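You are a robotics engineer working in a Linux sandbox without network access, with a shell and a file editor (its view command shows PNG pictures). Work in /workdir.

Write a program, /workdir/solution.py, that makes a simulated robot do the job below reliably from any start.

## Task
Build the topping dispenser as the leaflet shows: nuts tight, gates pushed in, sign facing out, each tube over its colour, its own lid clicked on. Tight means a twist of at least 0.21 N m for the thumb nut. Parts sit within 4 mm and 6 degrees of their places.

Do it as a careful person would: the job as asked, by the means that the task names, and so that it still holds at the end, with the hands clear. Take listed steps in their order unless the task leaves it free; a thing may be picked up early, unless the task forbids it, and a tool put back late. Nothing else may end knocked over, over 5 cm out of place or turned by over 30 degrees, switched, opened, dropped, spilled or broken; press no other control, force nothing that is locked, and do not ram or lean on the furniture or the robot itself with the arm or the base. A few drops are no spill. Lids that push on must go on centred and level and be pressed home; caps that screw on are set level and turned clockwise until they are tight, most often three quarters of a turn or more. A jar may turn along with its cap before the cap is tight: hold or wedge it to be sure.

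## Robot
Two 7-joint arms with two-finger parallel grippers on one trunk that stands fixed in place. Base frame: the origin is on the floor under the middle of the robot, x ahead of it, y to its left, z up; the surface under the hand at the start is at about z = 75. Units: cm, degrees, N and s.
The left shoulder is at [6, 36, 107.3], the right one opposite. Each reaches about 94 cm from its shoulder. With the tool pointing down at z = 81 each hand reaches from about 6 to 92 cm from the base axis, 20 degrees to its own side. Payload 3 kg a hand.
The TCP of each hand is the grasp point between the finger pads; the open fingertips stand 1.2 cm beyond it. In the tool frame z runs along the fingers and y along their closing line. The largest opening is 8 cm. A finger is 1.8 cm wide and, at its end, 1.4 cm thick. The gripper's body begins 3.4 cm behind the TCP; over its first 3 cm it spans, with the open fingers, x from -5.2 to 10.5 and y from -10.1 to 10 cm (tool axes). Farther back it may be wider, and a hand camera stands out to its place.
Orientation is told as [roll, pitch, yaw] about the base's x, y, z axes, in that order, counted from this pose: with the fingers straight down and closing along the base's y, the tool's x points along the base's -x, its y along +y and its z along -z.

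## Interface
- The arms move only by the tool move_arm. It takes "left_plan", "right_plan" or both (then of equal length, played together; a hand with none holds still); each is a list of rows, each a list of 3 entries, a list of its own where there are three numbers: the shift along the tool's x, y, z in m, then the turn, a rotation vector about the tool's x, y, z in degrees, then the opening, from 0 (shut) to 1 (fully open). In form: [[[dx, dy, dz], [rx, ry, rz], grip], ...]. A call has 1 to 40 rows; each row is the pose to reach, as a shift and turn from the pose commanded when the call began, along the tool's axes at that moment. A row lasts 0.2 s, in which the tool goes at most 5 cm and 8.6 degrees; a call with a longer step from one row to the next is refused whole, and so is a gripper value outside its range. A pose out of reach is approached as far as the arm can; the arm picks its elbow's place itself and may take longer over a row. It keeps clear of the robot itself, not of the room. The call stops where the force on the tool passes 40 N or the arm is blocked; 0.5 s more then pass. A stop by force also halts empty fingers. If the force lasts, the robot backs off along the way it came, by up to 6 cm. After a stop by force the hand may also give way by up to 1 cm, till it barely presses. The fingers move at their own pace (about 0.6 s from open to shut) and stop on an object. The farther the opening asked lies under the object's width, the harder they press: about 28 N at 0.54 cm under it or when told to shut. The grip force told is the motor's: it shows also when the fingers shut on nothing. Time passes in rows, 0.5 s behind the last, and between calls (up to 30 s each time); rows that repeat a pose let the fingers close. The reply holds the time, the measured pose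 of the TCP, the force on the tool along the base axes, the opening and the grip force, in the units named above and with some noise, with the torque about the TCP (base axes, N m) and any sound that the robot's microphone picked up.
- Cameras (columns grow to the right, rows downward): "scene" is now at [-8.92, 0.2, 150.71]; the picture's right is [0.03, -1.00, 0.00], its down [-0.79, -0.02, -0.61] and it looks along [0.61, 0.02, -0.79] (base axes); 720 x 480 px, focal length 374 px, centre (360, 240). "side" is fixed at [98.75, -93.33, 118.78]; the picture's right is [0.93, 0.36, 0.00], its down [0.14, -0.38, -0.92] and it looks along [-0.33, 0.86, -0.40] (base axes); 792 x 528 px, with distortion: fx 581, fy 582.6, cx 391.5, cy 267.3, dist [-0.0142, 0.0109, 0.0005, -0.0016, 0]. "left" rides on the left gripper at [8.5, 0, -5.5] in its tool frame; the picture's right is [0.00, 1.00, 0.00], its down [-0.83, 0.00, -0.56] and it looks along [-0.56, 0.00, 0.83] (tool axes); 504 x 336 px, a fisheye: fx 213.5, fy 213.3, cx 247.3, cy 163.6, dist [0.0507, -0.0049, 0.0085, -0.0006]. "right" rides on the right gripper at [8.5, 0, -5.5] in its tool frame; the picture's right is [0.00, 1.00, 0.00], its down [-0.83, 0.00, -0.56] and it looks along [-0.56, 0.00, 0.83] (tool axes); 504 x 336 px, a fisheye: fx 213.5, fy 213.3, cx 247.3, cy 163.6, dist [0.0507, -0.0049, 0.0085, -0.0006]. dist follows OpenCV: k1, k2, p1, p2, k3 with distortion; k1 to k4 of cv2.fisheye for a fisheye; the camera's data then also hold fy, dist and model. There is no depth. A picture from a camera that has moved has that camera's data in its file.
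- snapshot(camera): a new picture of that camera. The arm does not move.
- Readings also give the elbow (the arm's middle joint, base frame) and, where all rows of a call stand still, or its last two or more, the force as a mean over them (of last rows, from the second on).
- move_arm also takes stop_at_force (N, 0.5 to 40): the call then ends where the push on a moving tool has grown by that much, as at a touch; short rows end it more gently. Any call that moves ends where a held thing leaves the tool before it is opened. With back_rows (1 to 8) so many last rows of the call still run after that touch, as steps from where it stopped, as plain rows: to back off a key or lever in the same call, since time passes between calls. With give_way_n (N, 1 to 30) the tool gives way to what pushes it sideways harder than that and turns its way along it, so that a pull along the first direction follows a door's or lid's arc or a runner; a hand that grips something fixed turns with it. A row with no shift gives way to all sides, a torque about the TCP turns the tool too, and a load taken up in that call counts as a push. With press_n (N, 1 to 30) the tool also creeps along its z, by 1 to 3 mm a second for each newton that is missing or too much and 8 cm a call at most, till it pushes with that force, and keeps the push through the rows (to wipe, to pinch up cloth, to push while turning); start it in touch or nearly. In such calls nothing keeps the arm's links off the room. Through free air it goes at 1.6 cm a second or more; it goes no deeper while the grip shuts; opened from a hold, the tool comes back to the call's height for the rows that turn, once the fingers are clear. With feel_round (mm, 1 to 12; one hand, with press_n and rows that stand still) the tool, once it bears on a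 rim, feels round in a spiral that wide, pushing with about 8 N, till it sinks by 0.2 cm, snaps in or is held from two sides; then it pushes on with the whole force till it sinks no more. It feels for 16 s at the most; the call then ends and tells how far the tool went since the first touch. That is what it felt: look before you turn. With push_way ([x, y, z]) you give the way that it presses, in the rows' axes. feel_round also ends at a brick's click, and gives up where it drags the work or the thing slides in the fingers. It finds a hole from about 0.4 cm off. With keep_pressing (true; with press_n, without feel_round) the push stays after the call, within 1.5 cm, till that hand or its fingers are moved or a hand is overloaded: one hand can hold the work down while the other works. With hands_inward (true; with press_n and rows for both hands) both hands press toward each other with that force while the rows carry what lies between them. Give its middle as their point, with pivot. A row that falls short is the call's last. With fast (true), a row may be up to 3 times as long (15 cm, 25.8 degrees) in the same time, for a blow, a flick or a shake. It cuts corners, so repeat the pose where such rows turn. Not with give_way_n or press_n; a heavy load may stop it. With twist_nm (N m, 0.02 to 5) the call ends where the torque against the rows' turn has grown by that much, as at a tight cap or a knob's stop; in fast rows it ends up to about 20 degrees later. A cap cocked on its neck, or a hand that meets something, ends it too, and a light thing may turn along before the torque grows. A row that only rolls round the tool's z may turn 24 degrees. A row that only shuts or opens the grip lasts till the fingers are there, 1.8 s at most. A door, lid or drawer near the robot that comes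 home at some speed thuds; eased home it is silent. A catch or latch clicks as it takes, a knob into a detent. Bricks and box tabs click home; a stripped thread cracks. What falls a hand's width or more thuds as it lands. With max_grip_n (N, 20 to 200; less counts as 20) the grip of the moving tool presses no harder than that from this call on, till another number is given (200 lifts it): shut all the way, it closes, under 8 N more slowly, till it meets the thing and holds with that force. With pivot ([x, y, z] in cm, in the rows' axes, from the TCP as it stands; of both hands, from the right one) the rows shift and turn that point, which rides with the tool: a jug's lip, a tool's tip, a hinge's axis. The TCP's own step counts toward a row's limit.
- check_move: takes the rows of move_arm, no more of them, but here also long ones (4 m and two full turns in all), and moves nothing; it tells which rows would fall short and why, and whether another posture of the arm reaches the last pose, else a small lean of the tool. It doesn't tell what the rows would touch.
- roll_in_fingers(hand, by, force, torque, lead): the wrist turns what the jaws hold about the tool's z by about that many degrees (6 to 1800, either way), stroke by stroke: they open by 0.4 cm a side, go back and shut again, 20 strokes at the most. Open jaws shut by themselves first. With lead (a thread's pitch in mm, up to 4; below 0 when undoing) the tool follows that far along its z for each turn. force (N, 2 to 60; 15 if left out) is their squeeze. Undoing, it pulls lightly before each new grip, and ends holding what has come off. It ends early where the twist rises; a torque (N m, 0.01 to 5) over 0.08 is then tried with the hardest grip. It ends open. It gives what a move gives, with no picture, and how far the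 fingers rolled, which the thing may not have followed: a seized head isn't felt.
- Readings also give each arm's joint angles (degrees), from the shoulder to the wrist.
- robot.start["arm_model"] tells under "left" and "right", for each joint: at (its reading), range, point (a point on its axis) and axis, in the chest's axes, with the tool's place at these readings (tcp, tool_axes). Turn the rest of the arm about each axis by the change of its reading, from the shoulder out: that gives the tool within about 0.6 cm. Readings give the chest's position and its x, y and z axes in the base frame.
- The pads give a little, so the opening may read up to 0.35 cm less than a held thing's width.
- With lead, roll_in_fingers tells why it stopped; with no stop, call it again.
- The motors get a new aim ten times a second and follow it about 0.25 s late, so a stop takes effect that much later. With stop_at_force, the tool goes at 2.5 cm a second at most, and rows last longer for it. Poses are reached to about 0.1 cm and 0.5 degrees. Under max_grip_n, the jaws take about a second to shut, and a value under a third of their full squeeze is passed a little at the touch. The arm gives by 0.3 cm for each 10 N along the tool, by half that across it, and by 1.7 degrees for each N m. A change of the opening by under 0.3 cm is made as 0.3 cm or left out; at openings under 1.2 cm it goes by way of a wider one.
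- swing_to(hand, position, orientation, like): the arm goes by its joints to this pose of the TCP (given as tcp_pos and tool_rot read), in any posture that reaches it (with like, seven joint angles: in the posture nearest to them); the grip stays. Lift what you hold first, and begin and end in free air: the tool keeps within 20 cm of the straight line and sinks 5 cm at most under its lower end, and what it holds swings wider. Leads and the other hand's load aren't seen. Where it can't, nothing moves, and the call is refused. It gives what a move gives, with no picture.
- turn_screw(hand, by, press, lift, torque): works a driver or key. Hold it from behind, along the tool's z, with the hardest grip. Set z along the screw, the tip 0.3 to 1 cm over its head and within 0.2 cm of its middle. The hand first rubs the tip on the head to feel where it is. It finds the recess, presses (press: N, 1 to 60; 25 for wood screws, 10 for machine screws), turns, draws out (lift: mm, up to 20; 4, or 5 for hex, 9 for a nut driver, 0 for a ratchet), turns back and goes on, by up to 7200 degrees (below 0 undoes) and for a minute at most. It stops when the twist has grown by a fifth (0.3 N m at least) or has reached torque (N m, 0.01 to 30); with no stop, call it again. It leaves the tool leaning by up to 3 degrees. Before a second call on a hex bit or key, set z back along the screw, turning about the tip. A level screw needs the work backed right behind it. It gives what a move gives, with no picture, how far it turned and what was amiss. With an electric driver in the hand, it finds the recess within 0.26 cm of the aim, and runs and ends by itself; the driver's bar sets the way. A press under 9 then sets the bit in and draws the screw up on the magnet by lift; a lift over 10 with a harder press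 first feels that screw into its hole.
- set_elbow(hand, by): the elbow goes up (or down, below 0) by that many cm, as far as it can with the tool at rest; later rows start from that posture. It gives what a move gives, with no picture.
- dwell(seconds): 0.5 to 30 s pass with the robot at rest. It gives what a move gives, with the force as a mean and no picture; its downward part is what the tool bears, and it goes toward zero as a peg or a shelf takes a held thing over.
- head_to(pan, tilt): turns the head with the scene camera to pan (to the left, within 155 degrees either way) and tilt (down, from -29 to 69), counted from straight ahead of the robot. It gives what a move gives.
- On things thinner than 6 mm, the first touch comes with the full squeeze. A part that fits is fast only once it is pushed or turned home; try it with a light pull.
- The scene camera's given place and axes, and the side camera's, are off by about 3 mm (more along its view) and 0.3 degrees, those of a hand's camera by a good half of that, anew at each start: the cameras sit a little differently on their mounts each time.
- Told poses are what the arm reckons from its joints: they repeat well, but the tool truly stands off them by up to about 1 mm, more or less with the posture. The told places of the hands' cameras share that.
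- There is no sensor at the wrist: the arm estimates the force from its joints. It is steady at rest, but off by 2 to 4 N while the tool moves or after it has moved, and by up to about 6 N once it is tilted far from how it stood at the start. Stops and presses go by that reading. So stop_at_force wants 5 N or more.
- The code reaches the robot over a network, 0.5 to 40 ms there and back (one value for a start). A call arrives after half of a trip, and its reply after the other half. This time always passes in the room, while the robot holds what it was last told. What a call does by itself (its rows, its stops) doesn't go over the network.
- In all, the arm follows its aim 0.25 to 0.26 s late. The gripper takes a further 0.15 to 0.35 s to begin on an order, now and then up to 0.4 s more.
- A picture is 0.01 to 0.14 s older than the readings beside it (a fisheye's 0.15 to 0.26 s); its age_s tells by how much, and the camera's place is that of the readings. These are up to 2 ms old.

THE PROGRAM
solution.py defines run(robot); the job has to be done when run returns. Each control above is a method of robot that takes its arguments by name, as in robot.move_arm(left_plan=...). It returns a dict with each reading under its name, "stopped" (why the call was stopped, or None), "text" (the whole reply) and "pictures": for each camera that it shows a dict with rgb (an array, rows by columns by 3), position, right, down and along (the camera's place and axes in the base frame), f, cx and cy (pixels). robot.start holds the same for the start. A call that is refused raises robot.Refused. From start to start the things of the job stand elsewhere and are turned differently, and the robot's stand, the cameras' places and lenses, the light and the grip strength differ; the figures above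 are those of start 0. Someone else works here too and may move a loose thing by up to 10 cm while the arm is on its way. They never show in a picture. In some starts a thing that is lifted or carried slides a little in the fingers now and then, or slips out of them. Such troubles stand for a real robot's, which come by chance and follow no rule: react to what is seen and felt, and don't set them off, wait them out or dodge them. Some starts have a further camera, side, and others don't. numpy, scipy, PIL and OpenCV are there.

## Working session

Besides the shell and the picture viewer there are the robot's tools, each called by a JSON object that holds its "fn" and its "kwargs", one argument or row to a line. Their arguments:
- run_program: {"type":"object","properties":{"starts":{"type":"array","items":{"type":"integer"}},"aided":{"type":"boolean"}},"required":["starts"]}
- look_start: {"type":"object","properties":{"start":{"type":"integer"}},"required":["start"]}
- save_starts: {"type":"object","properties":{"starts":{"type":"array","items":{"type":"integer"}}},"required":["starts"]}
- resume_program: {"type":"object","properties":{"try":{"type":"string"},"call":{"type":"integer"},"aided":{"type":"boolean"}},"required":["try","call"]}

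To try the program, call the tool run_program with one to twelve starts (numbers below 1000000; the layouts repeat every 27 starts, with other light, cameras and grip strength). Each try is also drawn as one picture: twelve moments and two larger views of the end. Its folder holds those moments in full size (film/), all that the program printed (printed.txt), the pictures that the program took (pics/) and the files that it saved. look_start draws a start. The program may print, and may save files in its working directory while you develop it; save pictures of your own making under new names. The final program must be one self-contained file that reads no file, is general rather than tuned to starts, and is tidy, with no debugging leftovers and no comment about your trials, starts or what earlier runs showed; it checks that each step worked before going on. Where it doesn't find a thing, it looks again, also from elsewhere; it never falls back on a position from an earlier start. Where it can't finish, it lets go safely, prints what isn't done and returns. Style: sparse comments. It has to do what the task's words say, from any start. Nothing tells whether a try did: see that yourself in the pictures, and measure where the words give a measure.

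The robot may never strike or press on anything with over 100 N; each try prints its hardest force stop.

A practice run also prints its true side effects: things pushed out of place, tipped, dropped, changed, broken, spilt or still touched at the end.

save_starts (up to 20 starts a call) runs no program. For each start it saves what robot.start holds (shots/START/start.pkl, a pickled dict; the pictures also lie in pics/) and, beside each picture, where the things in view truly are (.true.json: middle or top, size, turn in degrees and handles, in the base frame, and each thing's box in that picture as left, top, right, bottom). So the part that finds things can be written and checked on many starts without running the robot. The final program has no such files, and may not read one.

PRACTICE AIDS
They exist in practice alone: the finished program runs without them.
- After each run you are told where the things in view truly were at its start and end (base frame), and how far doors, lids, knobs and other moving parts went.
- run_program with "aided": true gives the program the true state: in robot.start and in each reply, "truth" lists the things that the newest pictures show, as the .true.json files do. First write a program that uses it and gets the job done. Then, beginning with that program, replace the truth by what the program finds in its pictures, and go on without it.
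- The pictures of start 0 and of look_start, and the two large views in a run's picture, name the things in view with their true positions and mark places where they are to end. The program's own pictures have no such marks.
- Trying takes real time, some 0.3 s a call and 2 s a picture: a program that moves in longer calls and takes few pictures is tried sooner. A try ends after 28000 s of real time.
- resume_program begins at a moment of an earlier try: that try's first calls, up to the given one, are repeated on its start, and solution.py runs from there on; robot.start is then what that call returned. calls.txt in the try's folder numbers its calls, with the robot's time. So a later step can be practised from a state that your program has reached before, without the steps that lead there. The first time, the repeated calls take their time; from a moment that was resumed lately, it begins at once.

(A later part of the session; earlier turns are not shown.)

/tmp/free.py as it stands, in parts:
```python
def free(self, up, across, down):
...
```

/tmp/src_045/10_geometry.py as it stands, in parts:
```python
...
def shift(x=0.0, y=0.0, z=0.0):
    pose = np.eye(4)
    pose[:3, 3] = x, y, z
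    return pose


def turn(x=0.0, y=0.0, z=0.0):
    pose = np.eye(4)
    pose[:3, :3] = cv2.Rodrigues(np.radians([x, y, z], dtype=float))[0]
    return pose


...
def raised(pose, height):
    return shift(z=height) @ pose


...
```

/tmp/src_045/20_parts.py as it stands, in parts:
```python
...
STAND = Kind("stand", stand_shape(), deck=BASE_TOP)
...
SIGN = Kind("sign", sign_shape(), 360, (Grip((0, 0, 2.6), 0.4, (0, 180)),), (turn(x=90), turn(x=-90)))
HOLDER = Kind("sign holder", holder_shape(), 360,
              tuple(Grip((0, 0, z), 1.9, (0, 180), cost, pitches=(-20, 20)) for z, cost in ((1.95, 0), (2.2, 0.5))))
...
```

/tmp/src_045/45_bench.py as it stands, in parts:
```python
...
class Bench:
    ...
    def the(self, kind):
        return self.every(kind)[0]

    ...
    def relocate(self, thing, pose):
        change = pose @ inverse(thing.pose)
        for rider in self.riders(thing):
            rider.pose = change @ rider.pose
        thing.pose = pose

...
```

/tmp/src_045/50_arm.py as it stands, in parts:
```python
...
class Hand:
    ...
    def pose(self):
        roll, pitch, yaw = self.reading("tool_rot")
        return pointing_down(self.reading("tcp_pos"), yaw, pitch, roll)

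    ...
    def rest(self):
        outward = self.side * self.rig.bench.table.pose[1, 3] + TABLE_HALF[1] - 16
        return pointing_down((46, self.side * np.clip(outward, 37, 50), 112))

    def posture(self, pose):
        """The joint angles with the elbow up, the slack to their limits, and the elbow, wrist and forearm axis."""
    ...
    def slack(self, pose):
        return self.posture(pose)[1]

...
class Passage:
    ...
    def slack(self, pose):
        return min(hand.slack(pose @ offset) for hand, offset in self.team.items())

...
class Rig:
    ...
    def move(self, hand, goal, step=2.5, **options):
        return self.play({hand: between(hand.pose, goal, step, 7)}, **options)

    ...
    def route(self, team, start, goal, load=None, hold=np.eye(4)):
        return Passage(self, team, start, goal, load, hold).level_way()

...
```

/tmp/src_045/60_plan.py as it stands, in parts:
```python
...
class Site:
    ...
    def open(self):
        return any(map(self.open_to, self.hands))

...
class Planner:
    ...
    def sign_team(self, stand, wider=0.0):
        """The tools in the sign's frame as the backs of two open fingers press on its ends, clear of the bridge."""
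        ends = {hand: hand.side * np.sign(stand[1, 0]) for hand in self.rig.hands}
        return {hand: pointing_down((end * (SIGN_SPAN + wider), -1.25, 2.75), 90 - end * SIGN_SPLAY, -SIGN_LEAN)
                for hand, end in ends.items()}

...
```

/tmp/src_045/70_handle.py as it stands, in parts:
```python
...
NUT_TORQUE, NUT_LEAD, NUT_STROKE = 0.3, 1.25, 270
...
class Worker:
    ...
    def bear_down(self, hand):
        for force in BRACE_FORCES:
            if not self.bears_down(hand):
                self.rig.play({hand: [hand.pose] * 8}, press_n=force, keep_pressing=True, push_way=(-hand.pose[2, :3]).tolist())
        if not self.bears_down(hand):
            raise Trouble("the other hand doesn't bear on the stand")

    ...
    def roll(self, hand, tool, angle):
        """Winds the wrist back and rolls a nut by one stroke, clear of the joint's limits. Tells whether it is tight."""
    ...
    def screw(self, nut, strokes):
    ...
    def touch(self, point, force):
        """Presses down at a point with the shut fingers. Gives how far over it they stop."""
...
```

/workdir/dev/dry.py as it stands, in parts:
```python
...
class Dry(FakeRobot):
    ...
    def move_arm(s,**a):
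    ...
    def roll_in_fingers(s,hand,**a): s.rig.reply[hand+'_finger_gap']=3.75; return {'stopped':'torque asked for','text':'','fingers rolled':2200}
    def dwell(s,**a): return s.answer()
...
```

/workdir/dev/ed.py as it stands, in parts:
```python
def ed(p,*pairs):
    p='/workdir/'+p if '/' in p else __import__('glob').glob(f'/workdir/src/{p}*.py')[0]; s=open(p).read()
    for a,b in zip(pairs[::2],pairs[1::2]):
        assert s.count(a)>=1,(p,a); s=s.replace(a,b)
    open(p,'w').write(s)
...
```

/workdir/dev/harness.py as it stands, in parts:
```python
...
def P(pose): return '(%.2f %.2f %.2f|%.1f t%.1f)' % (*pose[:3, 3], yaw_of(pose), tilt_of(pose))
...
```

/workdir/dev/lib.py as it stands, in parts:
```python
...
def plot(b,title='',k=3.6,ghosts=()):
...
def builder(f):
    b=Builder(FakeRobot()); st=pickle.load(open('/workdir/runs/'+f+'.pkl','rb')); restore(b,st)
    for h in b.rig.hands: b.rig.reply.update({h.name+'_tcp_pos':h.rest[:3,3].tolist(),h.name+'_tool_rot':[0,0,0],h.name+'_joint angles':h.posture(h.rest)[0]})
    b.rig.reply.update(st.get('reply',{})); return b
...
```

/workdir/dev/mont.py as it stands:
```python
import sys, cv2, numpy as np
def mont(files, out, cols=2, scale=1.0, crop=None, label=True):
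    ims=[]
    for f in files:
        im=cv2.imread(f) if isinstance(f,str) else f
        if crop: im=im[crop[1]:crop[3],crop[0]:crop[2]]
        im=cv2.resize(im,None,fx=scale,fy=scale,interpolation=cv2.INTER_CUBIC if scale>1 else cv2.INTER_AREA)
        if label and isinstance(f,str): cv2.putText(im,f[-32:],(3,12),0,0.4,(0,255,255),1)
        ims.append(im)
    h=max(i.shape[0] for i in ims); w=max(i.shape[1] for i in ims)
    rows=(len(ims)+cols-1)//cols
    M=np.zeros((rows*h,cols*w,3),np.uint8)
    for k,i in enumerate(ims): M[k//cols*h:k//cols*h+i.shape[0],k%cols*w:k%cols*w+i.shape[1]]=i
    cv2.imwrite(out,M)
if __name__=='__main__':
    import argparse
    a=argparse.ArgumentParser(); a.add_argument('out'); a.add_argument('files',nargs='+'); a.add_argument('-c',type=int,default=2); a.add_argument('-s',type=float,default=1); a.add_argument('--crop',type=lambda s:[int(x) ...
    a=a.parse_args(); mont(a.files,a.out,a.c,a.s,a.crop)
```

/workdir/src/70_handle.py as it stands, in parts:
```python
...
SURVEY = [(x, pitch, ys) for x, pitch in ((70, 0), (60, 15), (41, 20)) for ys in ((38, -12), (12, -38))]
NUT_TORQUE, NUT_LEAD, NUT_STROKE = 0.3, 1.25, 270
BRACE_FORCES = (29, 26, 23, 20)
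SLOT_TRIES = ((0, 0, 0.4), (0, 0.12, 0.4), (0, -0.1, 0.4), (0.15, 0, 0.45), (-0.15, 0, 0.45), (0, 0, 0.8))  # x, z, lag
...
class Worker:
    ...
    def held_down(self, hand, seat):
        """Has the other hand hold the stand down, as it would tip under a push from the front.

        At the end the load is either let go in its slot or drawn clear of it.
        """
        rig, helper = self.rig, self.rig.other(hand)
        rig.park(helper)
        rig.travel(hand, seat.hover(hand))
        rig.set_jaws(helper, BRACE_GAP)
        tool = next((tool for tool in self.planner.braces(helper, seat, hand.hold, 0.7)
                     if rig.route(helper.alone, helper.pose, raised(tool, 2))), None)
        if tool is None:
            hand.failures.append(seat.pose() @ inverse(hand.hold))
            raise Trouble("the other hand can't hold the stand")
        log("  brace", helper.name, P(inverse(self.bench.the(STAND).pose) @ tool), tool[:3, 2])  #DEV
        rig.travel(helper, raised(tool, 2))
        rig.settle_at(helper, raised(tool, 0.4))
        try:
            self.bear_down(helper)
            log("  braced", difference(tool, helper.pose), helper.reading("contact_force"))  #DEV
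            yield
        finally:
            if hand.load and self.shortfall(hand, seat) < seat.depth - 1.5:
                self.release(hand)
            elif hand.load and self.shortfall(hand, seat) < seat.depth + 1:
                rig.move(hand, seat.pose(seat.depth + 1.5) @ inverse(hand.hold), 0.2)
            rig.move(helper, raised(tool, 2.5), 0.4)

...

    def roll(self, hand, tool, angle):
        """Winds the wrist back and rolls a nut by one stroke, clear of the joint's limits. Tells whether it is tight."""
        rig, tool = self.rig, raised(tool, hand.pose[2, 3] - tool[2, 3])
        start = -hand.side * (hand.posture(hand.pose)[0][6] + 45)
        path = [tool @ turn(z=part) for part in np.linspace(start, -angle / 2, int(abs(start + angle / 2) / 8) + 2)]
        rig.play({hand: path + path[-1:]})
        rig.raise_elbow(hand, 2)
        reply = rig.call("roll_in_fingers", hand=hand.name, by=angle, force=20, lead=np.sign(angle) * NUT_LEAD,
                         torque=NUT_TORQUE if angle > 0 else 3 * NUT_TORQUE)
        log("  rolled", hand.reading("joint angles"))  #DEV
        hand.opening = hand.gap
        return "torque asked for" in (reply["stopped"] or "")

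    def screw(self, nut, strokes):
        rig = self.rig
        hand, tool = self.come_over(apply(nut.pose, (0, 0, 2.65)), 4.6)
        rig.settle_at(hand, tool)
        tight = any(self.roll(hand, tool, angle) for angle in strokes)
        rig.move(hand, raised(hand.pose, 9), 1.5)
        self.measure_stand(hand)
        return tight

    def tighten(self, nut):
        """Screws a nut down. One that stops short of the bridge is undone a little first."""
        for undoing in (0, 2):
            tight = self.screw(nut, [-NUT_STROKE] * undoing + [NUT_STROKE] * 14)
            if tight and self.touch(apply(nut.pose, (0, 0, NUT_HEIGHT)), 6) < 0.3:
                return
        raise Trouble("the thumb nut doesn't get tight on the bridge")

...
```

View /tmp/m.png

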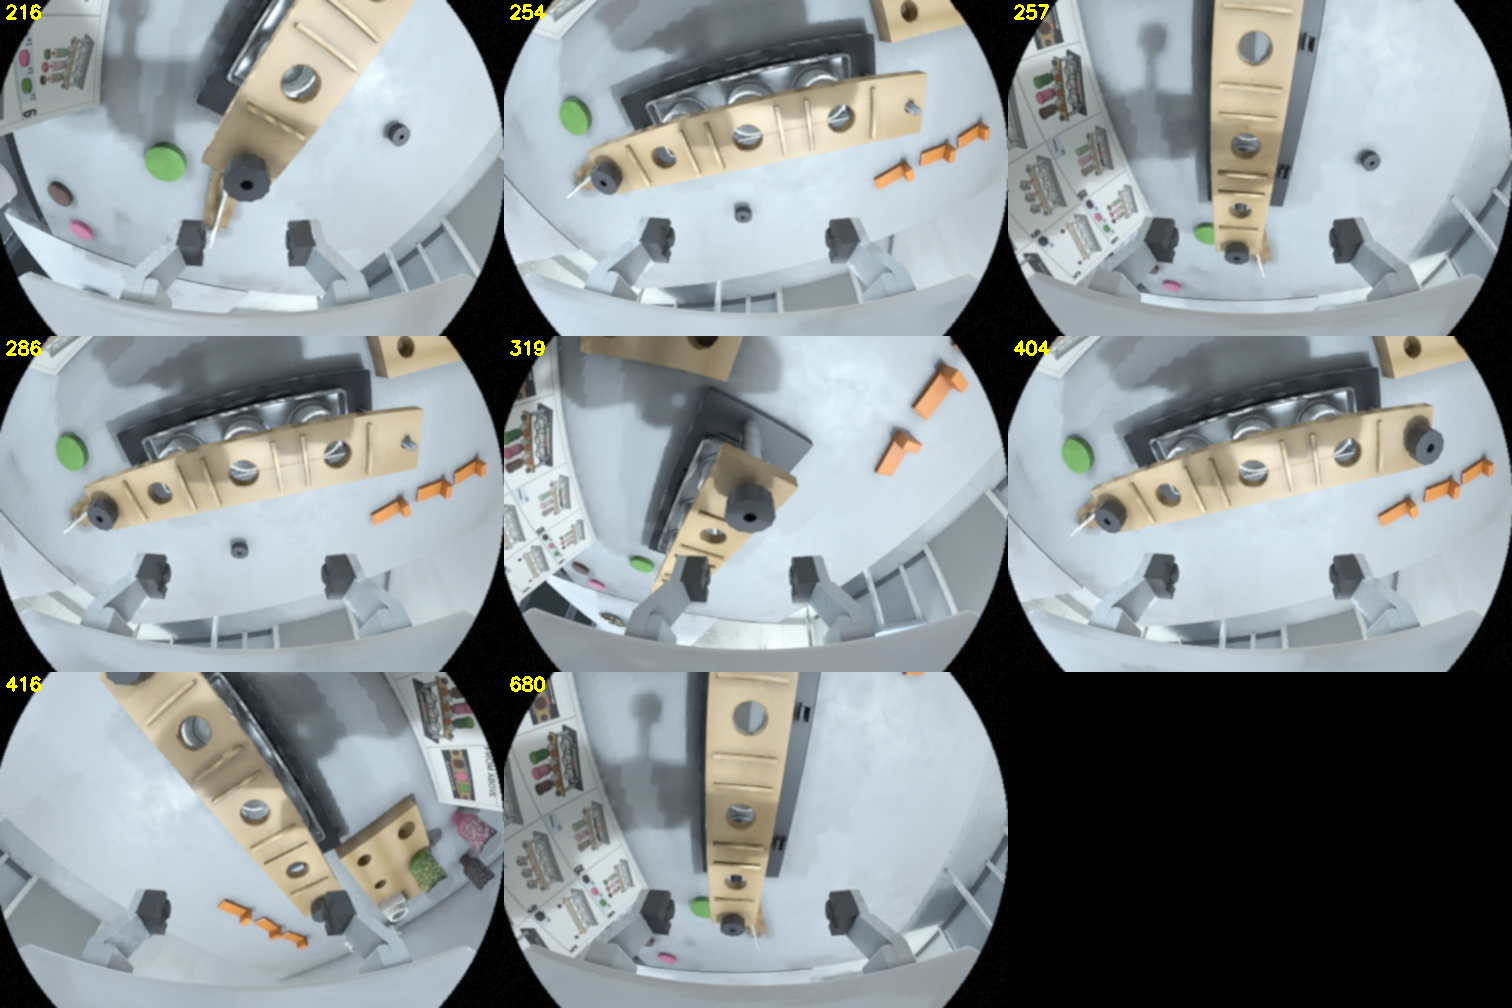

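```bash
cd /workdir && cp solution.py /tmp/solution_045.py && grep -n "NUT" src/20_parts.py && cat > solution.py <<'E'
import numpy as np
def run(robot):
    f = open('log.txt', 'w')
    def log(*a): print(*a, file=f, flush=True)
    def rows(angles, grip, dz=0, **o): return robot.move_arm(left_plan=[[[0, 0, dz / 100], [0, 0, float(a)], grip] for a in angles], **o)
    def tz(r): return r['left_ft_torque'][2]
    def q7(r): return r['left_joint angles'][6]
    def wind(r):
        r = rows([0] * 3, 0.56)
        for _ in range(3):
            d = np.clip(-(-10 - q7(r)), -120, 120)
            if abs(d) > 5: r = rows(np.linspace(0, d, 16)[1:], 0.56)
        return r
    r = robot.start; log('start', r['left_tcp_pos'], q7(r)); home = np.array(r['left_tcp_pos'])
    a = q7(r); r = rows([-5, -10], 0.56); log('sign', q7(r) - a)
    r = wind(r); log('wound', r['left_tcp_pos'], q7(r))
    log('open', [tz(robot.dwell(seconds=1)) for _ in range(5)])
    for sq in (200, 20):
        r = rows([0] * 3, 0, max_grip_n=sq); r = rows([0] * 3, 0); log('shut', sq, r['left_grasp_force'], r['left_finger_gap'], [tz(robot.dwell(seconds=1)) for _ in range(3)])
        out = []
        for k in range(24):
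            r = rows([2, 2, 2, 2, 2], 0); out.append((tz(r), r['left_finger_gap']))
        log(' T', [o[0] for o in out]); log(' gap', [o[1] for o in out], q7(r), r['left_grasp_force'])
        r = wind(r); log('open', [tz(robot.dwell(seconds=1)) for _ in range(3)], r['left_tcp_pos'])
    for grip in (0, 0.56):
        for tw in (0.1, 0.15, 0.2, 0.25, 0.3, 0.35):
            res = []
            for k in range(3):
                r = rows([0] * 3, grip, max_grip_n=200); r = rows([0] * 3, grip); a = q7(r)
                r = rows(np.arange(1, 21) * 1.5, grip, twist_nm=tw); res.append((round(a - q7(r), 1), bool(r['stopped']), tz(r)))
                r = rows([0] * 3, 0.56)
            log('twist', grip, tw, res); r = wind(r)
            if grip and not any(x[1] for x in res): break
    for force in (60, 20):
        for tq in (0.3, 0.27, 0.24):
            res = []
            for k in range(3):
                r = robot.roll_in_fingers(hand='left', by=45, force=force, lead=0.01, torque=tq)
                res.append([l for l in r['text'].split('\n') if l.startswith(('fingers', 'strokes', 'stopped', 'heard'))])
            log('roll', force, tq, res, r['left_tcp_pos']); r = wind(r)
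E
```

```text
14:NUT_HEIGHT = 1.77
226:NUT = Kind("thumb nut", Shape([Round((0.4, NUT_HEIGHT), 1.46, "black", bore=0.39), Round((0, 0.4), 0.9)], step=0.2), 0,
```

{"fn": "resume_program", "kwargs": {
  "try": "045_start154",
  "call": 238
}}

```text
start 154: the program ran to its end; ended at 1152 s after 206 calls; force stops 0; side effects: none; picture: runs/046_start154/film.png
truly, at the start (base frame, cm): dispenser stand middle [65.6, 9.3, 80.9], turned 95.0 degrees; crumb tray middle [82.2, -17.1, 75.8], turned 165.0 degrees; dispenser bridge middle [47.2, 7.6, 75.8], turned 92.0 degrees; topping sign middle [61.1, -18.8, 76.9], turned 95.0 degrees; topping cup middle [53.9, -35.9, 76.6], turned -153.0 degrees; valve body middle [63.0, 62.1, 77.7], turned 100.0 degrees; slide gate middle [82.7, 27.3, 76.3], turned -168.0 degrees; chocolate chip tube middle [38.1, 54.9, 79.6], turned 163.0 degrees; topping cup middle [45.5, -22.7, 76.6], turned 62.0 degrees; valve body middle [70.0, 54.5, 77.7], turned 176.0 degrees; slide gate middle [82.0, 36.4, 76.3], turned 177.0 degrees; sprinkle tube middle [38.6, 40.1, 79.6], turned -120.0 degrees; topping cup middle [41.4, -13.9, 76.6], turned 133.0 degrees; valve body middle [58.0, 47.6, 78.3], turned 90.0 degrees; slide gate middle [81.3, 45.3, 76.3], turned -170.0 degrees; pistachio tube middle [50.0, 39.4, 80.3], turned 90.0 degrees
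truly, at the end (base frame, cm): dispenser stand middle [62.8, 10.0, 80.9], turned 79.0 degrees; crumb tray middle [62.1, 10.2, 77.4], turned -101.0 degrees; dispenser bridge middle [62.0, 10.1, 85.2], turned -101.0 degrees; topping sign middle [61.1, -18.8, 76.9], turned 95.0 degrees; topping cup middle [60.8, 2.8, 78.6], turned -103.0 degrees; valve body middle [63.0, 62.1, 77.7], turned 100.0 degrees; slide gate middle [82.7, 27.3, 76.3], turned -168.0 degrees; chocolate chip tube middle [38.1, 54.9, 79.6], turned 163.0 degrees; topping cup middle [62.2, 10.2, 78.6], turned 6.0 degrees; valve body middle [70.0, 54.5, 77.7], turned 176.0 degrees; slide gate middle [82.0, 36.4, 76.3], turned 177.0 degrees; sprinkle tube middle [38.6, 40.1, 79.6], turned -120.0 degrees; topping cup middle [63.6, 17.7, 78.6], turned 32.0 degrees; valve body middle [58.0, 47.6, 78.3], turned 90.0 degrees; slide gate middle [81.3, 45.3, 76.3], turned -170.0 degrees; pistachio tube middle [50.0, 39.4, 80.3], turned 90.0 degrees
```

```bash
cd /workdir && cp /tmp/solution_045.py solution.py; cat runs/046_start154/log.txt | sed "s/stopped: the twist at the wrist rose to the torque asked for/STOP/g; s/fingers rolled: //g; s/strokes: /s/g; s/'//g"
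```

```text
start [59.57, -3.47, 87.71] -159.5
sign 9.5
wound [59.54, -3.5, 87.68] -12.9
open [-0.03, -0.02, -0.03, -0.02, -0.02]
shut 200 28.2 2.93 [-0.07, 0.04, -0.09]
 T [0.16, 0.16, 0.16, 0.05, 0.11, 0.15, 0.28, 0.27, 0.24, 0.23, 0.28, 0.24, 0.47, 0.45, 0.21, 0.11, 0.08, 0.33, 0.21, 0.09, 0.15, 0.06, 0.15, 0.12]
 gap [2.9, 2.9, 2.9, 2.87, 2.87, 2.84, 2.84, 2.84, 2.84, 2.84, 2.84, 2.87, 2.87, 2.9, 2.9, 2.93, 2.93, 2.93, 2.93, 2.9, 2.9, 2.87, 2.87, 2.84] -56.4 27.9
open [0.05, 0.04, 0.04] [59.53, -3.53, 87.74]
shut 20 16.9 2.93 [0.06, -0.01, -0.01]
 T [0.15, 0.05, 0.18, 0.03, 0.09, -0.14, 0.13, -0.05, 0.07, 0.34, 0.17, 0.14, 0.15, 0.2, 0.25, -0.08, 0.12, 0.15, 0.1, 0.15, 0.06, 0.0, 0.14, 0.26]
 gap [2.93, 2.93, 2.93, 2.93, 2.93, 2.9, 2.9, 2.87, 2.87, 2.87, 2.87, 2.9, 2.9, 2.93, 2.93, 2.93, 2.93, 2.93, 2.93, 2.93, 2.9, 2.9, 2.87, 2.87] -57.6 14.9
open [0.09, 0.09, 0.09] [59.59, -3.53, 87.75]
twist 0 0.1 [(0.2, True, -0.06), (2.4, True, 0.06), (2.9, True, 0.2)]
twist 0 0.15 [(0.4, True, -0.07), (19.7, True, -0.04), (0.4, True, -0.1)]
twist 0 0.2 [(0.0, True, 0.03), (0.3, True, 0.02), (0.4, True, -0.02)]
twist 0 0.25 [(0.3, True, 0.12), (0.5, True, 0.04), (0.5, True, -0.04)]
twist 0 0.3 [(0.5, True, -0.18), (0.9, True, 0.0), (0.7, True, -0.12)]
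twist 0 0.35 [(20.6, True, -0.1), (0.3, True, -0.01), (0.6, True, -0.07)]
twist 0.56 0.1 [(27.0, False, 0.12), (27.4, False, 0.09), (27.6, False, -0.06)]
roll 60 0.3 [[19.0, s2, STOP], [0.0, s2, STOP], [0.0, s2, STOP]] [59.63, -3.39, 87.63]
roll 60 0.27 [[19.0, s2, STOP], [1.0, s2, STOP], [1.0, s2, STOP]] [59.58, -3.45, 87.64]
roll 60 0.24 [[20.0, s2, STOP], [1.0, s2, STOP], [1.0, s2, STOP]] [59.57, -3.59, 87.65]
roll 20 0.3 [[45.0, s1], [45.0, s1], [45.0, s1]] [59.54, -3.55, 87.67]
roll 20 0.27 [[45.0, s1], [45.0, s2], [45.0, s1]] [59.46, -3.55, 87.72]
roll 20 0.24 [[45.0, s2], [2.0, s2, STOP], [45.0, s1]] [59.48, -3.64, 87.7]
```

```bash
cd /workdir
cat > /tmp/e.py <<'E'
exec(open('/workdir/dev/ed.py').read())
ed('70', '''NUT_TORQUE, NUT_LEAD, NUT_STROKE = 0.3, 1.25, 270
''', '''NUT_TORQUE, NUT_LEAD = 0.3, 1.25
SCREWING = [(270, squeeze) for squeeze in (20,) * 9 + (30, 40, 50, 60, 60)]
UNSCREWING = [(-270, 60)] * 2
''', '''def roll(self, hand, tool, angle):''', '''def roll(self, hand, tool, angle, squeeze):''',
'''by=angle, force=20, lead''', '''by=angle, force=squeeze, lead''',
'''tight = any(self.roll(hand, tool, angle) for angle in strokes)''', '''tight = any(self.roll(hand, tool, *stroke) for stroke in strokes)''',
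'''        for undoing in (0, 2):
            tight = self.screw(nut, [-NUT_STROKE] * undoing + [NUT_STROKE] * 14)
            if tight and self.touch(''', '''        for strokes in (SCREWING, UNSCREWING + SCREWING):
            if self.screw(nut, strokes) and self.touch(''',
'''        try:
            self.bear_down(helper)
''', '''        try:
            rig.move(helper, raised(tool, -0.4), 0.1, stop_at_force=6)
            self.bear_down(helper)
''')
E
python /tmp/e.py; W=200 dev/lg.sh 045_start148 930 990 "elbow" | cut -c1-260 | head -70; sed -n '/def sign_team/,$p' src/60_plan.py
```

```text
[931] {max_grip_n: 200} right [58.66, 5.86, 107.92] F [-0.6, 1.7, 1.1] gap 8.00 stops so far: 1, the hardest at 40 N
[936] refit stand (58.69 5.96 75.00|73.7 t0.0) [ 0.02 0.01 0. 0. 0. -0.05] 0.56
[936] refit bridge (57.98 6.21 84.40|73.7 t0.0) [0.02 0.01 0. 0. 0. 0.04] 0.45
[943] refit sign holder (60.18 -23.13 75.00|87.2 t0.0) [-0.02 -0.1 0. 0. 0. -0.13] 0.56
[943] labels [(0.0), (-0.5472677156961642)]
[943] refit sign (60.19 -23.09 75.60|87.2 t0.0) [0. 0.01 0. 0. 0. 0.01] 0.51
[943] take sign holder (60.18 -23.13 75.00|87.2 t0.0) right (0, 0, 2.2), width=1.9 lean 15 3.04
[945] swing_to {hand: right, position: [46.0, -37.0, 112.0], orientation: [0, 0, 0], like: [-1.43, -28.02, 0.0, 138.99, 0.0, 69.03, -1.43]} right [46.03, -36.99, 112.0] F [1.0, 1.3, 2.2] gap 8.00 stop
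[947] refit sign holder (60.22 -23.19 75.00|87.2 t0.0) [ 0.04 -0.06 0. 0. 0. -0.03] 0.47
[948] {stop: 14} right [60.17, -23.19, 80.13] F [0.2, 1.8, 1.8] gap 8.00 stops so far: 1, the hardest at 40 N
[949] refit sign holder (60.20 -23.16 75.00|87.1 t0.0) [-0.02 0.03 0. 0. 0. -0.1 ] 0.47
[950] {max_grip_n: 200} right [60.18, -23.18, 80.17] F [0.6, 2.1, 2.3] gap 3.48 stops so far: 1, the hardest at 40 N
[951] {stop: 14} right [60.19, -23.19, 78.66] F [-0.2, 1.2, 1.8] gap 3.48 stops so far: 1, the hardest at 40 N
[952] {stop: 6} right [60.2, -23.15, 77.24] F [-0.4, 0.9, 2.5] gap 3.48 stops so far: 1, the hardest at 40 N
[954] {max_grip_n: 200} right [60.2, -23.17, 77.16] F [-0.9, 1.7, 2.7] gap 1.81 stops so far: 1, the hardest at 40 N
[954] gripped 1.81 27.9 [-0.9 1.7 2.7] [ 0. -0.01 -0.04 -0.02 -0.39 0.31]
[955] carry [0, 0, 0, 0, 1, 1, 1, 1] 
[957] hold [ 0. -0.02] 0.64 gap 1.81
[958] {stop: 6} right [43.52, -35.56, 77.58] F [1.3, 1.5, 1.8] gap 1.81 stops so far: 1, the hardest at 40 N
[959] {stop: 6} right [43.54, -35.64, 77.16] F [0.1, 2.0, 4.6] gap 1.81 stops so far: 1, the hardest at 40 N
[960] {max_grip_n: 200} right [43.43, -35.67, 77.07] F [0.1, 1.8, 2.8] gap 3.01 stops so far: 1, the hardest at 40 N
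[963] {max_grip_n: 200} right [43.53, -35.5, 94.98] F [-0.5, 1.7, 0.8] gap 7.94 stops so far: 1, the hardest at 40 N
[968] refit sign holder (43.48 -35.62 75.00|82.0 t0.0) [-0.03 -0.04 0. 0. 0. 0.01] 0.56
[968] labels [(0.0), (-0.5016977014326173)]
[968] refit sign (43.48 -35.60 75.60|82.0 t0.0) [-0.01 -0.01 0. 0. -0. 0.02] 0.50
[969] TROUBLE the left hand has no free way
[975] refit stand (58.66 5.92 75.00|73.8 t0.0) [-0.03 -0.05 0. 0. 0. 0.09] 0.53
[975] refit bridge (57.95 6.17 84.40|73.7 t0.0) [-0. 0. 0. 0. 0. -0.06] 0.41
[988] refit stand (58.68 5.98 75.00|73.7 t0.0) [ 0.01 0.06 0. 0. 0. -0.07] 0.57
[988] refit bridge (57.97 6.24 84.40|73.8 t0.0) [0.01 0.01 0. 0. 0. 0.1 ] 0.45
    def sign_team(self, stand, wider=0.0):
        """The tools in the sign's frame as the backs of two open fingers press on its ends, clear of the bridge."""
        ends = {hand: hand.side * np.sign(stand[1, 0]) for hand in self.rig.hands}
        return {hand: pointing_down((end * (SIGN_SPAN + wider), -1.25, 2.75), 90 - end * SIGN_SPLAY, -SIGN_LEAN)
                for hand, end in ends.items()}

    def stand_slack(self, stand):
        """The least reach that the arms have to spare in the steps, with the stand in this pose."""
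        slack = min(hand.slack(raised(stand @ IN_CLIPS @ offset, height))
                    for hand, offset in self.sign_team(stand).items() for height in (0, 8))
        for x, z in itertools.product((-POST_X, 0, POST_X), (4, 30)):
            if slack > 0:
                tool = pointing_down(apply(stand, (x, 0, z)))
                slack = min(slack, max(hand.slack(tool) for hand in self.rig.hands) - 2)
        return slack

    def in_reach(self, stand, room):
        """Whether the hands have reach and room to spare for building on a stand in this pose."""
        if self.stand_slack(stand) < room + 0.3:
            return False
        tools = {hand: stand @ IN_CLIPS @ offset for hand, offset in self.sign_team(stand).items()}
        own = np.vstack([hand.balls(tool, FULLY_OPEN) for hand, tool in tools.items()])
        things = [self.bench.wall, *self.bench.every(LEAFLET, RACK)]
        turning = np.vstack([circle(*post_of(stand, side) + 7 * UP, 10.8, 2)[:, :3] for side in SIDES])
        return (self.rig.rooms(np.vstack([own, balls(turning, 0.1)]), things).min() > room
                and self.rig.arms_apart(tools) > 1 + room)

    def post_grip(self, draw):
        """A hand and its path that lead a post through a draw, closing along the way."""
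        posts = np.array([post_of(pose, draw.side) for pose in draw.poses])
        headings = [np.degrees(np.arctan2(y, x)) for x, y, _ in np.gradient(posts, axis=0)]
        things = [self.bench.wall, *self.bench.every(*FURNITURE, TUBE)]
        for pitch, hand, yaw in itertools.product((0, -15, 15, -30, 30), self.rig.hands, (-90, 90)):
            path = [pointing_down(post, heading + yaw, pitch) for post, heading in zip(posts, headings)]
            checked = path[::3] + [path[-1], raised(path[0], 8), raised(path[-1], 8)]
            if (all(hand.slack(tool) > 0.8 for tool in checked)
                    and all(self.rig.rooms(hand.balls(tool, 4), things).min() > 0.8 for tool in checked)):
                return hand, path
        return None, None

    def in_the_way(self, poses, margin=1.5):
        things = self.bench.others(self.bench.the(STAND))
        skins = [thing.surface(int(12 * thing.kind.shape.radius)) for thing in things]
        points, base = np.vstack(skins), STAND.shape.solids[0]
        room = np.min([base.distance(apply(inverse(pose), points) * (1, 1, 0)) for pose in poses[::-3]], axis=0)
        owners = np.repeat(np.arange(len(things)), list(map(len, skins)))
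        before = base.distance(apply(inverse(poses[0]), points) * (1, 1, 0))
        return list({things[k].parent or things[k]: k for k in owners[room < np.minimum(margin, before - 0.2)]})

    def passable(self, poses, kinds=FURNITURE):
        return not any(thing.kind in kinds for thing in self.in_the_way(poses))

    def stand_ways(self, first, goals):
        """Ways that begin with the given draws and go on to a goal, with the parts in their way, the easiest first."""
        start = first[-1].poses[-1] if first else self.bench.the(STAND).pose
        queue = sorted((post_travel(start, goal), k, side, None) for k, goal in enumerate(goals) for side in SIDES)
        while queue:
            length, k, side, way = heapq.heappop(queue)
            if way:
                yield way
                continue
            tow = Draw(towed, side, start, goals[k])
            draws = [*first, tow, Draw(swung, -side, tow.poses[-1], goals[k])]
            if self.passable(passed_by(draws), FIXTURES):
                blocking = self.in_the_way(passed_by(draws))
                cost = length + sum(45 if thing.kind is HOLDER else 5 + 2 * thing.kind.shape.radius for thing in blocking)
                heapq.heappush(queue, (cost, k, side, (draws, blocking)))

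    def openings(self, stand, goals):
        """Draws that may bring the stand out of a tight spot, beginning with none."""
        def possible(course, start, ends):
            draws = [Draw(course, side, start, end) for end in ends for side in SIDES]
            return [draw for draw in draws if self.passable(draw.poses) and self.post_grip(draw)[0]]

        def swings(start):
            return possible(swung, start, [start @ turn(z=way * angle) for angle in (25, 50, 80) for way in SIDES])

        yield []
        tows = possible(towed, stand, [shift(*12 * turn(z=yaw)[:3, 0]) @ stand for yaw in range(90, 271, 45)])
        ways = [[draw] for draw in tows + swings(stand)] + [[tow, swing] for tow in tows for swing in swings(tow.poses[-1])]
        yield from sorted(ways, key=lambda way: 40 * len(way) + min(post_travel(way[-1].poses[-1], goal) for goal in goals))

    def suits_holder(self, stand, room):
        """Whether a dispenser in this pose lets the sign be taken and its holder be put back."""
        later, holder = self.finished(stand), self.bench.the(HOLDER)
        home = Thing(HOLDER, holder.pose if self.holder_home is None else self.holder_home)
        return (Thing(STAND, stand).distance(home.surface(100)).min() > 0.3 and later.site(holder, home.pose).open()
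                and later.holder_move(room))

    def stand_move(self):
        """Draws that bring the stand within reach, and the parts to clear away before."""
        stand = self.bench.the(STAND).pose
        poses = [shift(x, y, stand[2, 3]) @ turn(z=side * 90 + yaw) for x in np.arange(45, 77, 1.5)
                 for y in range(-24, 25, 2) for side in SIDES for yaw in range(-30, 31, 10)]
        for room in (1.5, 0.9):
            goals, unfit = [pose for pose in poses if self.in_reach(pose, room) and self.passable([stand, pose])], set()
            for first in self.openings(stand, goals) if goals else ():
                for draws, blocking in self.stand_ways(first, goals):
                    if id(draws[-1].goal) not in unfit and all(self.post_grip(draw)[0] for draw in draws):
                        if self.suits_holder(draws[-1].goal, min(room, 1.2)):
                            return draws, blocking
                        unfit.add(id(draws[-1].goal))
        raise Trouble("there is no place for the stand")

    def sign_in_reach(self, pose, room):
        """Whether both hands can take the sign in this pose."""
        stand, sign = self.bench.the(STAND).pose, self.bench.the(SIGN)
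        things = [self.bench.wall, *self.bench.others(sign, self.bench.the(HOLDER))]
        tools = {hand: pose @ offset for hand, offset in self.sign_team(stand, 1).items()}
        return (all(hand.slack(raised(tool, height)) > room for hand, tool in tools.items() for height in (0, 6))
                and all(self.rig.rooms(hand.balls(tool, FULLY_OPEN), things).min() > room for hand, tool in tools.items())
                and self.rig.arms_apart(tools) > 1.2 + room
                and all(self.rig.free_above(hand.balls(tool, FULLY_OPEN), things, 0.7 * room) for hand, tool in tools.items()))

    def sign_way(self, start):
        stand = self.bench.the(STAND).pose
        return self.rig.route(self.sign_team(stand), raised(start, 2), raised(stand @ IN_CLIPS, 3), self.bench.the(SIGN))

    def holder_move(self, *rooms):
        """A move of the holder that brings the sign within reach of both hands, with as much room as can be."""
        holder, stand = self.bench.the(HOLDER), self.bench.the(STAND).pose
        source, sign = self.site(holder), inverse(holder.pose) @ self.bench.the(SIGN).pose
        skin, dead_ends = thinned(self.bench.whole(holder).shape.skin, 150), []
        turns = [turn(z=90 * np.sign(stand[1, 0]) + yaw) for yaw in sorted(range(-40, 41, 8), key=abs)]
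        points = [point for point in self.bench.free_spots(holder, [holder.centre], (), 1.5)
                  if all(np.linalg.norm(point - hand.shoulder) < 95 for hand in self.rig.hands)]
        for room, point, rotation in itertools.product(rooms if source.open() else (), points, turns):
            pose = shift(*point) @ rotation
            if (all(np.linalg.norm(point - end) > 2 * room for end in dead_ends) and self.sign_in_reach(pose @ sign, room)
                    and self.rig.rooms(balls(apply(pose, skin), 0.01), source.things).min() > 1
                    and (grasp := self.grasp(source, self.site(holder, pose)))):
                if self.sign_way(pose @ sign) and self.can_carry(holder, grasp):
                    return grasp
                dead_ends.append(point)
        return None
```

```bash
cd /workdir && cat dev/lib.py | head -80; cat dev/free.py
```

```text
import os; os.environ.update(OPENBLAS_NUM_THREADS="1")
import sys,glob,json,time; sys.path.insert(0,'/workdir/dev')
from cam import load
from mont import mont
for _f in sorted(glob.glob('/workdir/src/[0-9]*.py')): exec(compile(open(_f).read(),_f,'exec'))
exec(open('/workdir/dev/harness.py').read())
NAMES={'dispenser stand':STAND,'crumb tray':TRAY,'dispenser bridge':BRIDGE,'topping sign':SIGN,'topping cup':CUP,'valve body':VALVE,'slide gate':GATE,'chocolate chip tube':TUBE,'sprinkle tube':TUBE,'pistachio tube':TUBE}
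def truth(s):
    th=[]
    for f in sorted(glob.glob(f'/workdir/shots/{s}/pics/*.true.json')):
        for t in json.load(open(f))['things']:
            if not any(u['name']==t['name'] and u.get('centre')==t.get('centre') for u in th): th.append(t)
    return th
MOUNT=shift(8.5,0,-5.5)@turn(y=-34.2)@turn(z=90)
def fview(f,gap=8.):
    p=load(f); told=np.eye(4); told[:3]=np.column_stack([p[k] for k in("right","down","along","position")])
    m=shift(*([-.11,-.03,.03] if 'left' in f else [.04,.02,.06]))@MOUNT
    v=View(p,told@inverse(m),m,gap); v.name=f; return v
def sviews(s):
    vs=[fview(f) for f in sorted(glob.glob(f'/workdir/runs/008_start{s}/pics/*t.png')+glob.glob(f'/workdir/runs/01[01]_start{s}/pics/*t.png')) if '000_' not in f]
    for h in('left','right'):
        own=[v for v in vs if h in v.name]; align_with_fingertips(own); g=np.median([v.grey for v in own],0)
        for v in own: v.grey=g
    return vs
SS=(0,1,2,4,5,9,12,14,18,21,23,26)
def bench(s): return undump(pickle.load(open(f'/workdir/benches/{s}.pkl','rb')))
COL={'stand':(0,0,0),'crumb tray':(150,150,150),'bridge':(60,150,200),'cup':(200,200,200),'thumb nut':(40,40,40),'valve body':(200,120,80),'slide gate':(0,120,255),'tube':(160,60,160),'brown lid':(30,60,100),'pink lid':(180,130,255),'green lid':(40,170,40),'rack':(110,190,220),'leaflet':(215,235,215),'easel':(190,215,190),'table':(240,240,240),'wall':(100,100,100)}
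def plot(b,title='',k=3.6,ghosts=()):
    c=b.table.pose[:2,3]; W,H=int(128*k),int(86*k); im=np.full((H,W,3),255,'u1')
    px=lambda p:np.round(np.stack([W/2-(p[...,1]-c[1])*k,H/2-(p[...,0]-c[0])*k],-1)).astype('i4')
    for t in [b.table,b.wall]+b.every(EASEL_FOOT)+[t for t in b.things if t.kind is not EASEL_FOOT]:
        for h in t.kind.shape.hulls: cv2.fillConvexPoly(im,cv2.convexHull(px(apply(t.pose,h))),COL.get(t.kind.name,(0,0,220)))
        if t.kind is STAND: cv2.line(im,*map(tuple,px(apply(t.pose,[(-9,-5,0),(9,-5,0)])).tolist()),(255,255,255),1)
    for t in ghosts: cv2.polylines(im,[cv2.convexHull(px(apply(t.pose,t.kind.shape.hulls[0])))],True,(0,0,255))
    for y in(-36,36): cv2.circle(im,tuple(px(np.array([6,y])).tolist()),int(80*k),(255,180,180))
    cv2.putText(im,str(title),(20,18),0,.6,(0,0,255),2); return im
class FakeRobot:
    Refused=KeyError
    def __init__(s): s.start=pickle.load(open('/workdir/shots/0/start.pkl','rb'))
def offline(b):
    rig=Rig(FakeRobot()); rig.bench=b
    for h in rig.hands: rig.reply[h.name+'_tcp_pos']=h.rest[:3,3].tolist(); rig.reply[h.name+'_tool_rot']=[0,0,0]
    return rig,Planner(rig)
def records(run):
    d=glob.glob(f'/workdir/runs/{run}')[0]; out={}
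    with open(d+'/views.pkl','rb') as f:
        while True:
            try: r=pickle.load(f)
            except EOFError: break
            r['dir']=d; out[r['call']]=r
    return out
def unpickled(f):
    with open(f,'rb') as f:
        while True:
            try: yield pickle.load(f)
            except EOFError: return
@lru_cache(3)
def _jpgs(f): return dict(unpickled(f))
def rview(r):
    p=dict(_jpgs(r['dir']+'/jpg_%02d.pkl'%(r['call']//100))[r['call']]); p['rgb']=cv2.imdecode(np.frombuffer(p['jpg'],'u1'),1)[...,::-1]
    v=View(p,r['tool'],r['mount'],r['gap'],r['grey']); v.truth=p['truth']
    return v,(undump(r['things']) if r['things'] else None)
def grid(v,pose,axis,at,a0,a1,b0,b1,s,gamma=1.,tick=1.):
    i,j={'z':(0,1),'y':(0,2),'x':(1,2)}[axis]; a,b=np.meshgrid(np.arange(a0,a1,1/s),np.arange(b1,b0,-1/s)); Q=np.full(a.shape+(3,),float(at)); Q[...,i]=a; Q[...,j]=b
    im=cv2.remap(v.rgb[...,::-1].copy(),v.project(apply(pose,Q)).astype('f4'),None,cv2.INTER_CUBIC); im=(255*np.clip(im/255,0,1)**gamma).astype('u1')
    A,B=[np.arange(np.ceil(l/tick)*tick,h,tick) for l,h in((a0,a1),(b0,b1))]
    for a in A:
        for b in B: cv2.circle(im,(int(round((a-a0)*s)),int(round((b1-b)*s))),1,(0,0,255),-1)
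        cv2.putText(im,'%g'%a,(int((a-a0)*s)-4,10),0,0.35,(0,0,255))
    for b in B: cv2.putText(im,'%g'%b,(0,int((b1-b)*s)+3),0,0.35,(0,0,255))
    return im
def builder(f):
    b=Builder(FakeRobot()); st=pickle.load(open('/workdir/runs/'+f+'.pkl','rb')); restore(b,st)
    for h in b.rig.hands: b.rig.reply.update({h.name+'_tcp_pos':h.rest[:3,3].tolist(),h.name+'_tool_rot':[0,0,0],h.name+'_joint angles':h.posture(h.rest)[0]})
    b.rig.reply.update(st.get('reply',{})); return b
def why(S,n=6):
    """best near-misses of a site"""
    rig=S.rig; out=[]
    for p,g,h in itertools.product(PITCHES,S.grips,rig.hands):
        for y in g.yaws if g.pitches[0]<=p<=g.pitches[1] else ():
def free(self, up, across, down):
    path = [self.start] + up + across + down
    top='%.0f'%max(p[2,3] for p in path)
    if min(map(self.slack, path)) <= self.least_slack:
        p=min(path,key=self.slack); print('  slack',top,P(p),np.array(list(self.team)[0].posture(p)[0]).round()); return False
    arms = [hand.follow([pose @ offset for pose in path]) for hand, offset in self.team.items()]
    if not all(arms):
        print('  joints',top,[a is not None for a in arms]); return False
    states = list(zip(path, zip(*arms)))
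    aloft = min(self.room(*states[k]) for k in (len(up), -len(down) - 1))
    needs = ([(min(0.2, self.room(*states[0], False) - 0.3), False)] * len(up)
             + [(np.clip(aloft - 0.3, 0.2, 1.2), True)] * len(across)
             + [(np.clip(self.room(*states[-1], False) - 0.3, 0, 0.2), False)] * len(down))
    for k,(before, state, need) in enumerate(zip(path, states[1:], needs)):
        if not self.passes(before, *state, *need):
            pp,ar=state
            tools = {hand: pp @ offset for hand, offset in self.team.items()}
            res=[]
            for nm,own in [(h.name,h.balls(tools[h],8,a)) for h,a in zip(tools,ar)]+[('cargo',balls(apply(pp,self.cargo),.01))]:
                r=self.rig.rooms(own,self.things); res.append('%s %s %.2f'%(nm,self.things[r.argmin()].kind.name,r.min()))
            print('  room',top,k,len(up),len(across),len(down),P(pp),'%.1f'%need[0],res,'arms %.1f'%self.rig.arms_apart(tools))
            return False
    print('  ok',top); return True
Passage.free=free
```

```bash
cd /workdir && grep -n "TROUBLE\|swing_to" runs/045_start148/log.txt | tail -22 | cut -c1-120; cat > /tmp/a.py <<'E'
exec(open('/workdir/dev/lib.py').read()); exec(open('/workdir/dev/free.py').read())
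b=builder('045_start148/state_21'); B=b.bench; rig=b.rig
for h in rig.hands: rig.reply.update({h.name+'_tcp_pos':h.rest[:3,3].tolist(),h.name+'_tool_rot':[0,0,0],h.name+'_joint angles':h.posture(h.rest)[0]})
B.relocate(B.the(HOLDER),shift(43.48,-35.62,75)@turn(z=82)); sign=B.the(SIGN)
wide=b.planner.sign_team(B.the(STAND).pose,1)
cv2.imwrite('/tmp/m.png',plot(B,k=6))
L,R=rig.hands
g=raised(sign.pose@wide[L],4); print(P(g),L.slack(g),P(R.rest))
r=rig.route(L.alone,L.pose,g)
E
python /tmp/a.py | awk 'NR<3 || NR%4==0' | head -24
```

```text
288:[331 968s]     swing_to {'hand': 'left', 'position': [46.0, 50.0, 112.0], 'orientation': [0, 0, 0], 'like': [-19.28,
312:[359 1215s]     swing_to {'hand': 'right', 'position': [46.0, -37.0, 112.0], 'orientation': [0, 0, 0], 'like': [-1.4
440:[506 1725s]     swing_to {'hand': 'left', 'position': [46.0, 50.0, 112.0], 'orientation': [0, 0, 0], 'like': [-19.28
514:[582 2142s]     swing_to {'hand': 'left', 'position': [46.0, 50.0, 112.0], 'orientation': [0, 0, 0], 'like': [-19.28
827:[915 3525s]     swing_to {'hand': 'right', 'position': [46.0, -37.0, 112.0], 'orientation': [0, 0, 0], 'like': [-1.4
841:[945 3610s]     swing_to {'hand': 'right', 'position': [46.0, -37.0, 112.0], 'orientation': [0, 0, 0], 'like': [-1.4
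859:[969 3665s] TROUBLE the left hand has no free way
867:[996 3743s] TROUBLE the left hand has no free way
870:[1010 3777s]     swing_to {'hand': 'left', 'position': [46.0, 50.0, 112.0], 'orientation': [0, 0, 0], 'like': [-19.2
875:[1019 3795s]     swing_to {'hand': 'right', 'position': [46.0, -37.0, 112.0], 'orientation': [0, 0, 0], 'like': [-1.
879:[1026 3823s] TROUBLE the left hand has no free way
887:[1053 3901s] TROUBLE the left hand has no free way
890:[1067 3934s]     swing_to {'hand': 'left', 'position': [46.0, 50.0, 112.0], 'orientation': [0, 0, 0], 'like': [-19.2
898:[1083 3965s]     swing_to {'hand': 'right', 'position': [46.0, -37.0, 112.0], 'orientation': [0, 0, 0], 'like': [-1.
899:[1083 3980s] TROUBLE the left hand has no free way
907:[1110 4057s] TROUBLE the left hand has no free way
910:[1124 4089s]     swing_to {'hand': 'left', 'position': [46.0, 50.0, 112.0], 'orientation': [0, 0, 0], 'like': [-19.2
918:[1139 4133s] TROUBLE the left hand has no free way
928:[1167 4210s] TROUBLE the left hand has no free way
931:[1181 4243s]     swing_to {'hand': 'left', 'position': [46.0, 50.0, 112.0], 'orientation': [0, 0, 0], 'like': [-19.2
941:[1197 4288s] TROUBLE the left hand has no free way
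951:[1224 4365s] TROUBLE the left hand has no free way
(46.84 -20.76 82.35|-14.0 t153.5) 2.462362692716809 (46.00 -37.00 112.00|180.0 t180.0)
  slack 112 (46.51 6.93 98.30|-82.0 t159.4) [  37.    9.    0.  117.   -4.   74. -222.]
  slack 112 (46.51 6.93 100.13|-82.0 t159.4) [  37.    8.    0.  116.   -4.   76. -222.]
  slack 112 (46.51 6.93 104.39|-82.0 t159.4) [  37.    5.    0.  113.   -4.   82. -222.]
  slack 112 (46.51 6.93 106.41|-82.0 t159.4) [  37.    4.    0.  111.   -4.   85. -222.]
  slack 112 (51.37 8.49 97.83|-78.6 t158.9) [  33.   15.    0.  110.   -5.   76. -222.]
  slack 112 (51.44 10.08 101.85|-80.9 t159.3) [ 32.  11.   0. 110.  -5.  80. 134.]
  slack 112 (51.44 10.08 105.87|-80.9 t159.3) [ 32.   9.   0. 106.  -5.  85. 134.]
  slack 118 (51.44 10.08 108.23|-80.9 t159.3) [ 32.   8.   0. 104.  -5.  88. 134.]
  slack 112 (59.30 10.85 99.00|-72.4 t158.1) [  27.   24.    0.   94.   -6.   83. -222.]
  slack 112 (59.63 13.38 103.83|-74.6 t158.4) [ 25.  20.   0.  93.  -7.  87. 134.]
  slack 112 (59.63 13.38 106.00|-74.6 t158.4) [ 25.  20.   0.  91.  -7.  90. 134.]
  slack 112 (48.39 9.26 98.67|-84.7 t159.8) [ 34.   9.   0. 117.  -5.  74. 133.]
  slack 112 (48.36 7.81 101.85|-80.9 t159.3) [  35.    8.    0.  113.   -4.   79. -223.]
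  slack 112 (48.36 7.81 105.87|-80.9 t159.3) [  35.    6.    0.  109.   -4.   85. -223.]
  slack 118 (48.36 7.81 108.23|-80.9 t159.3) [  35.    6.    0.  107.   -4.   88. -223.]
```

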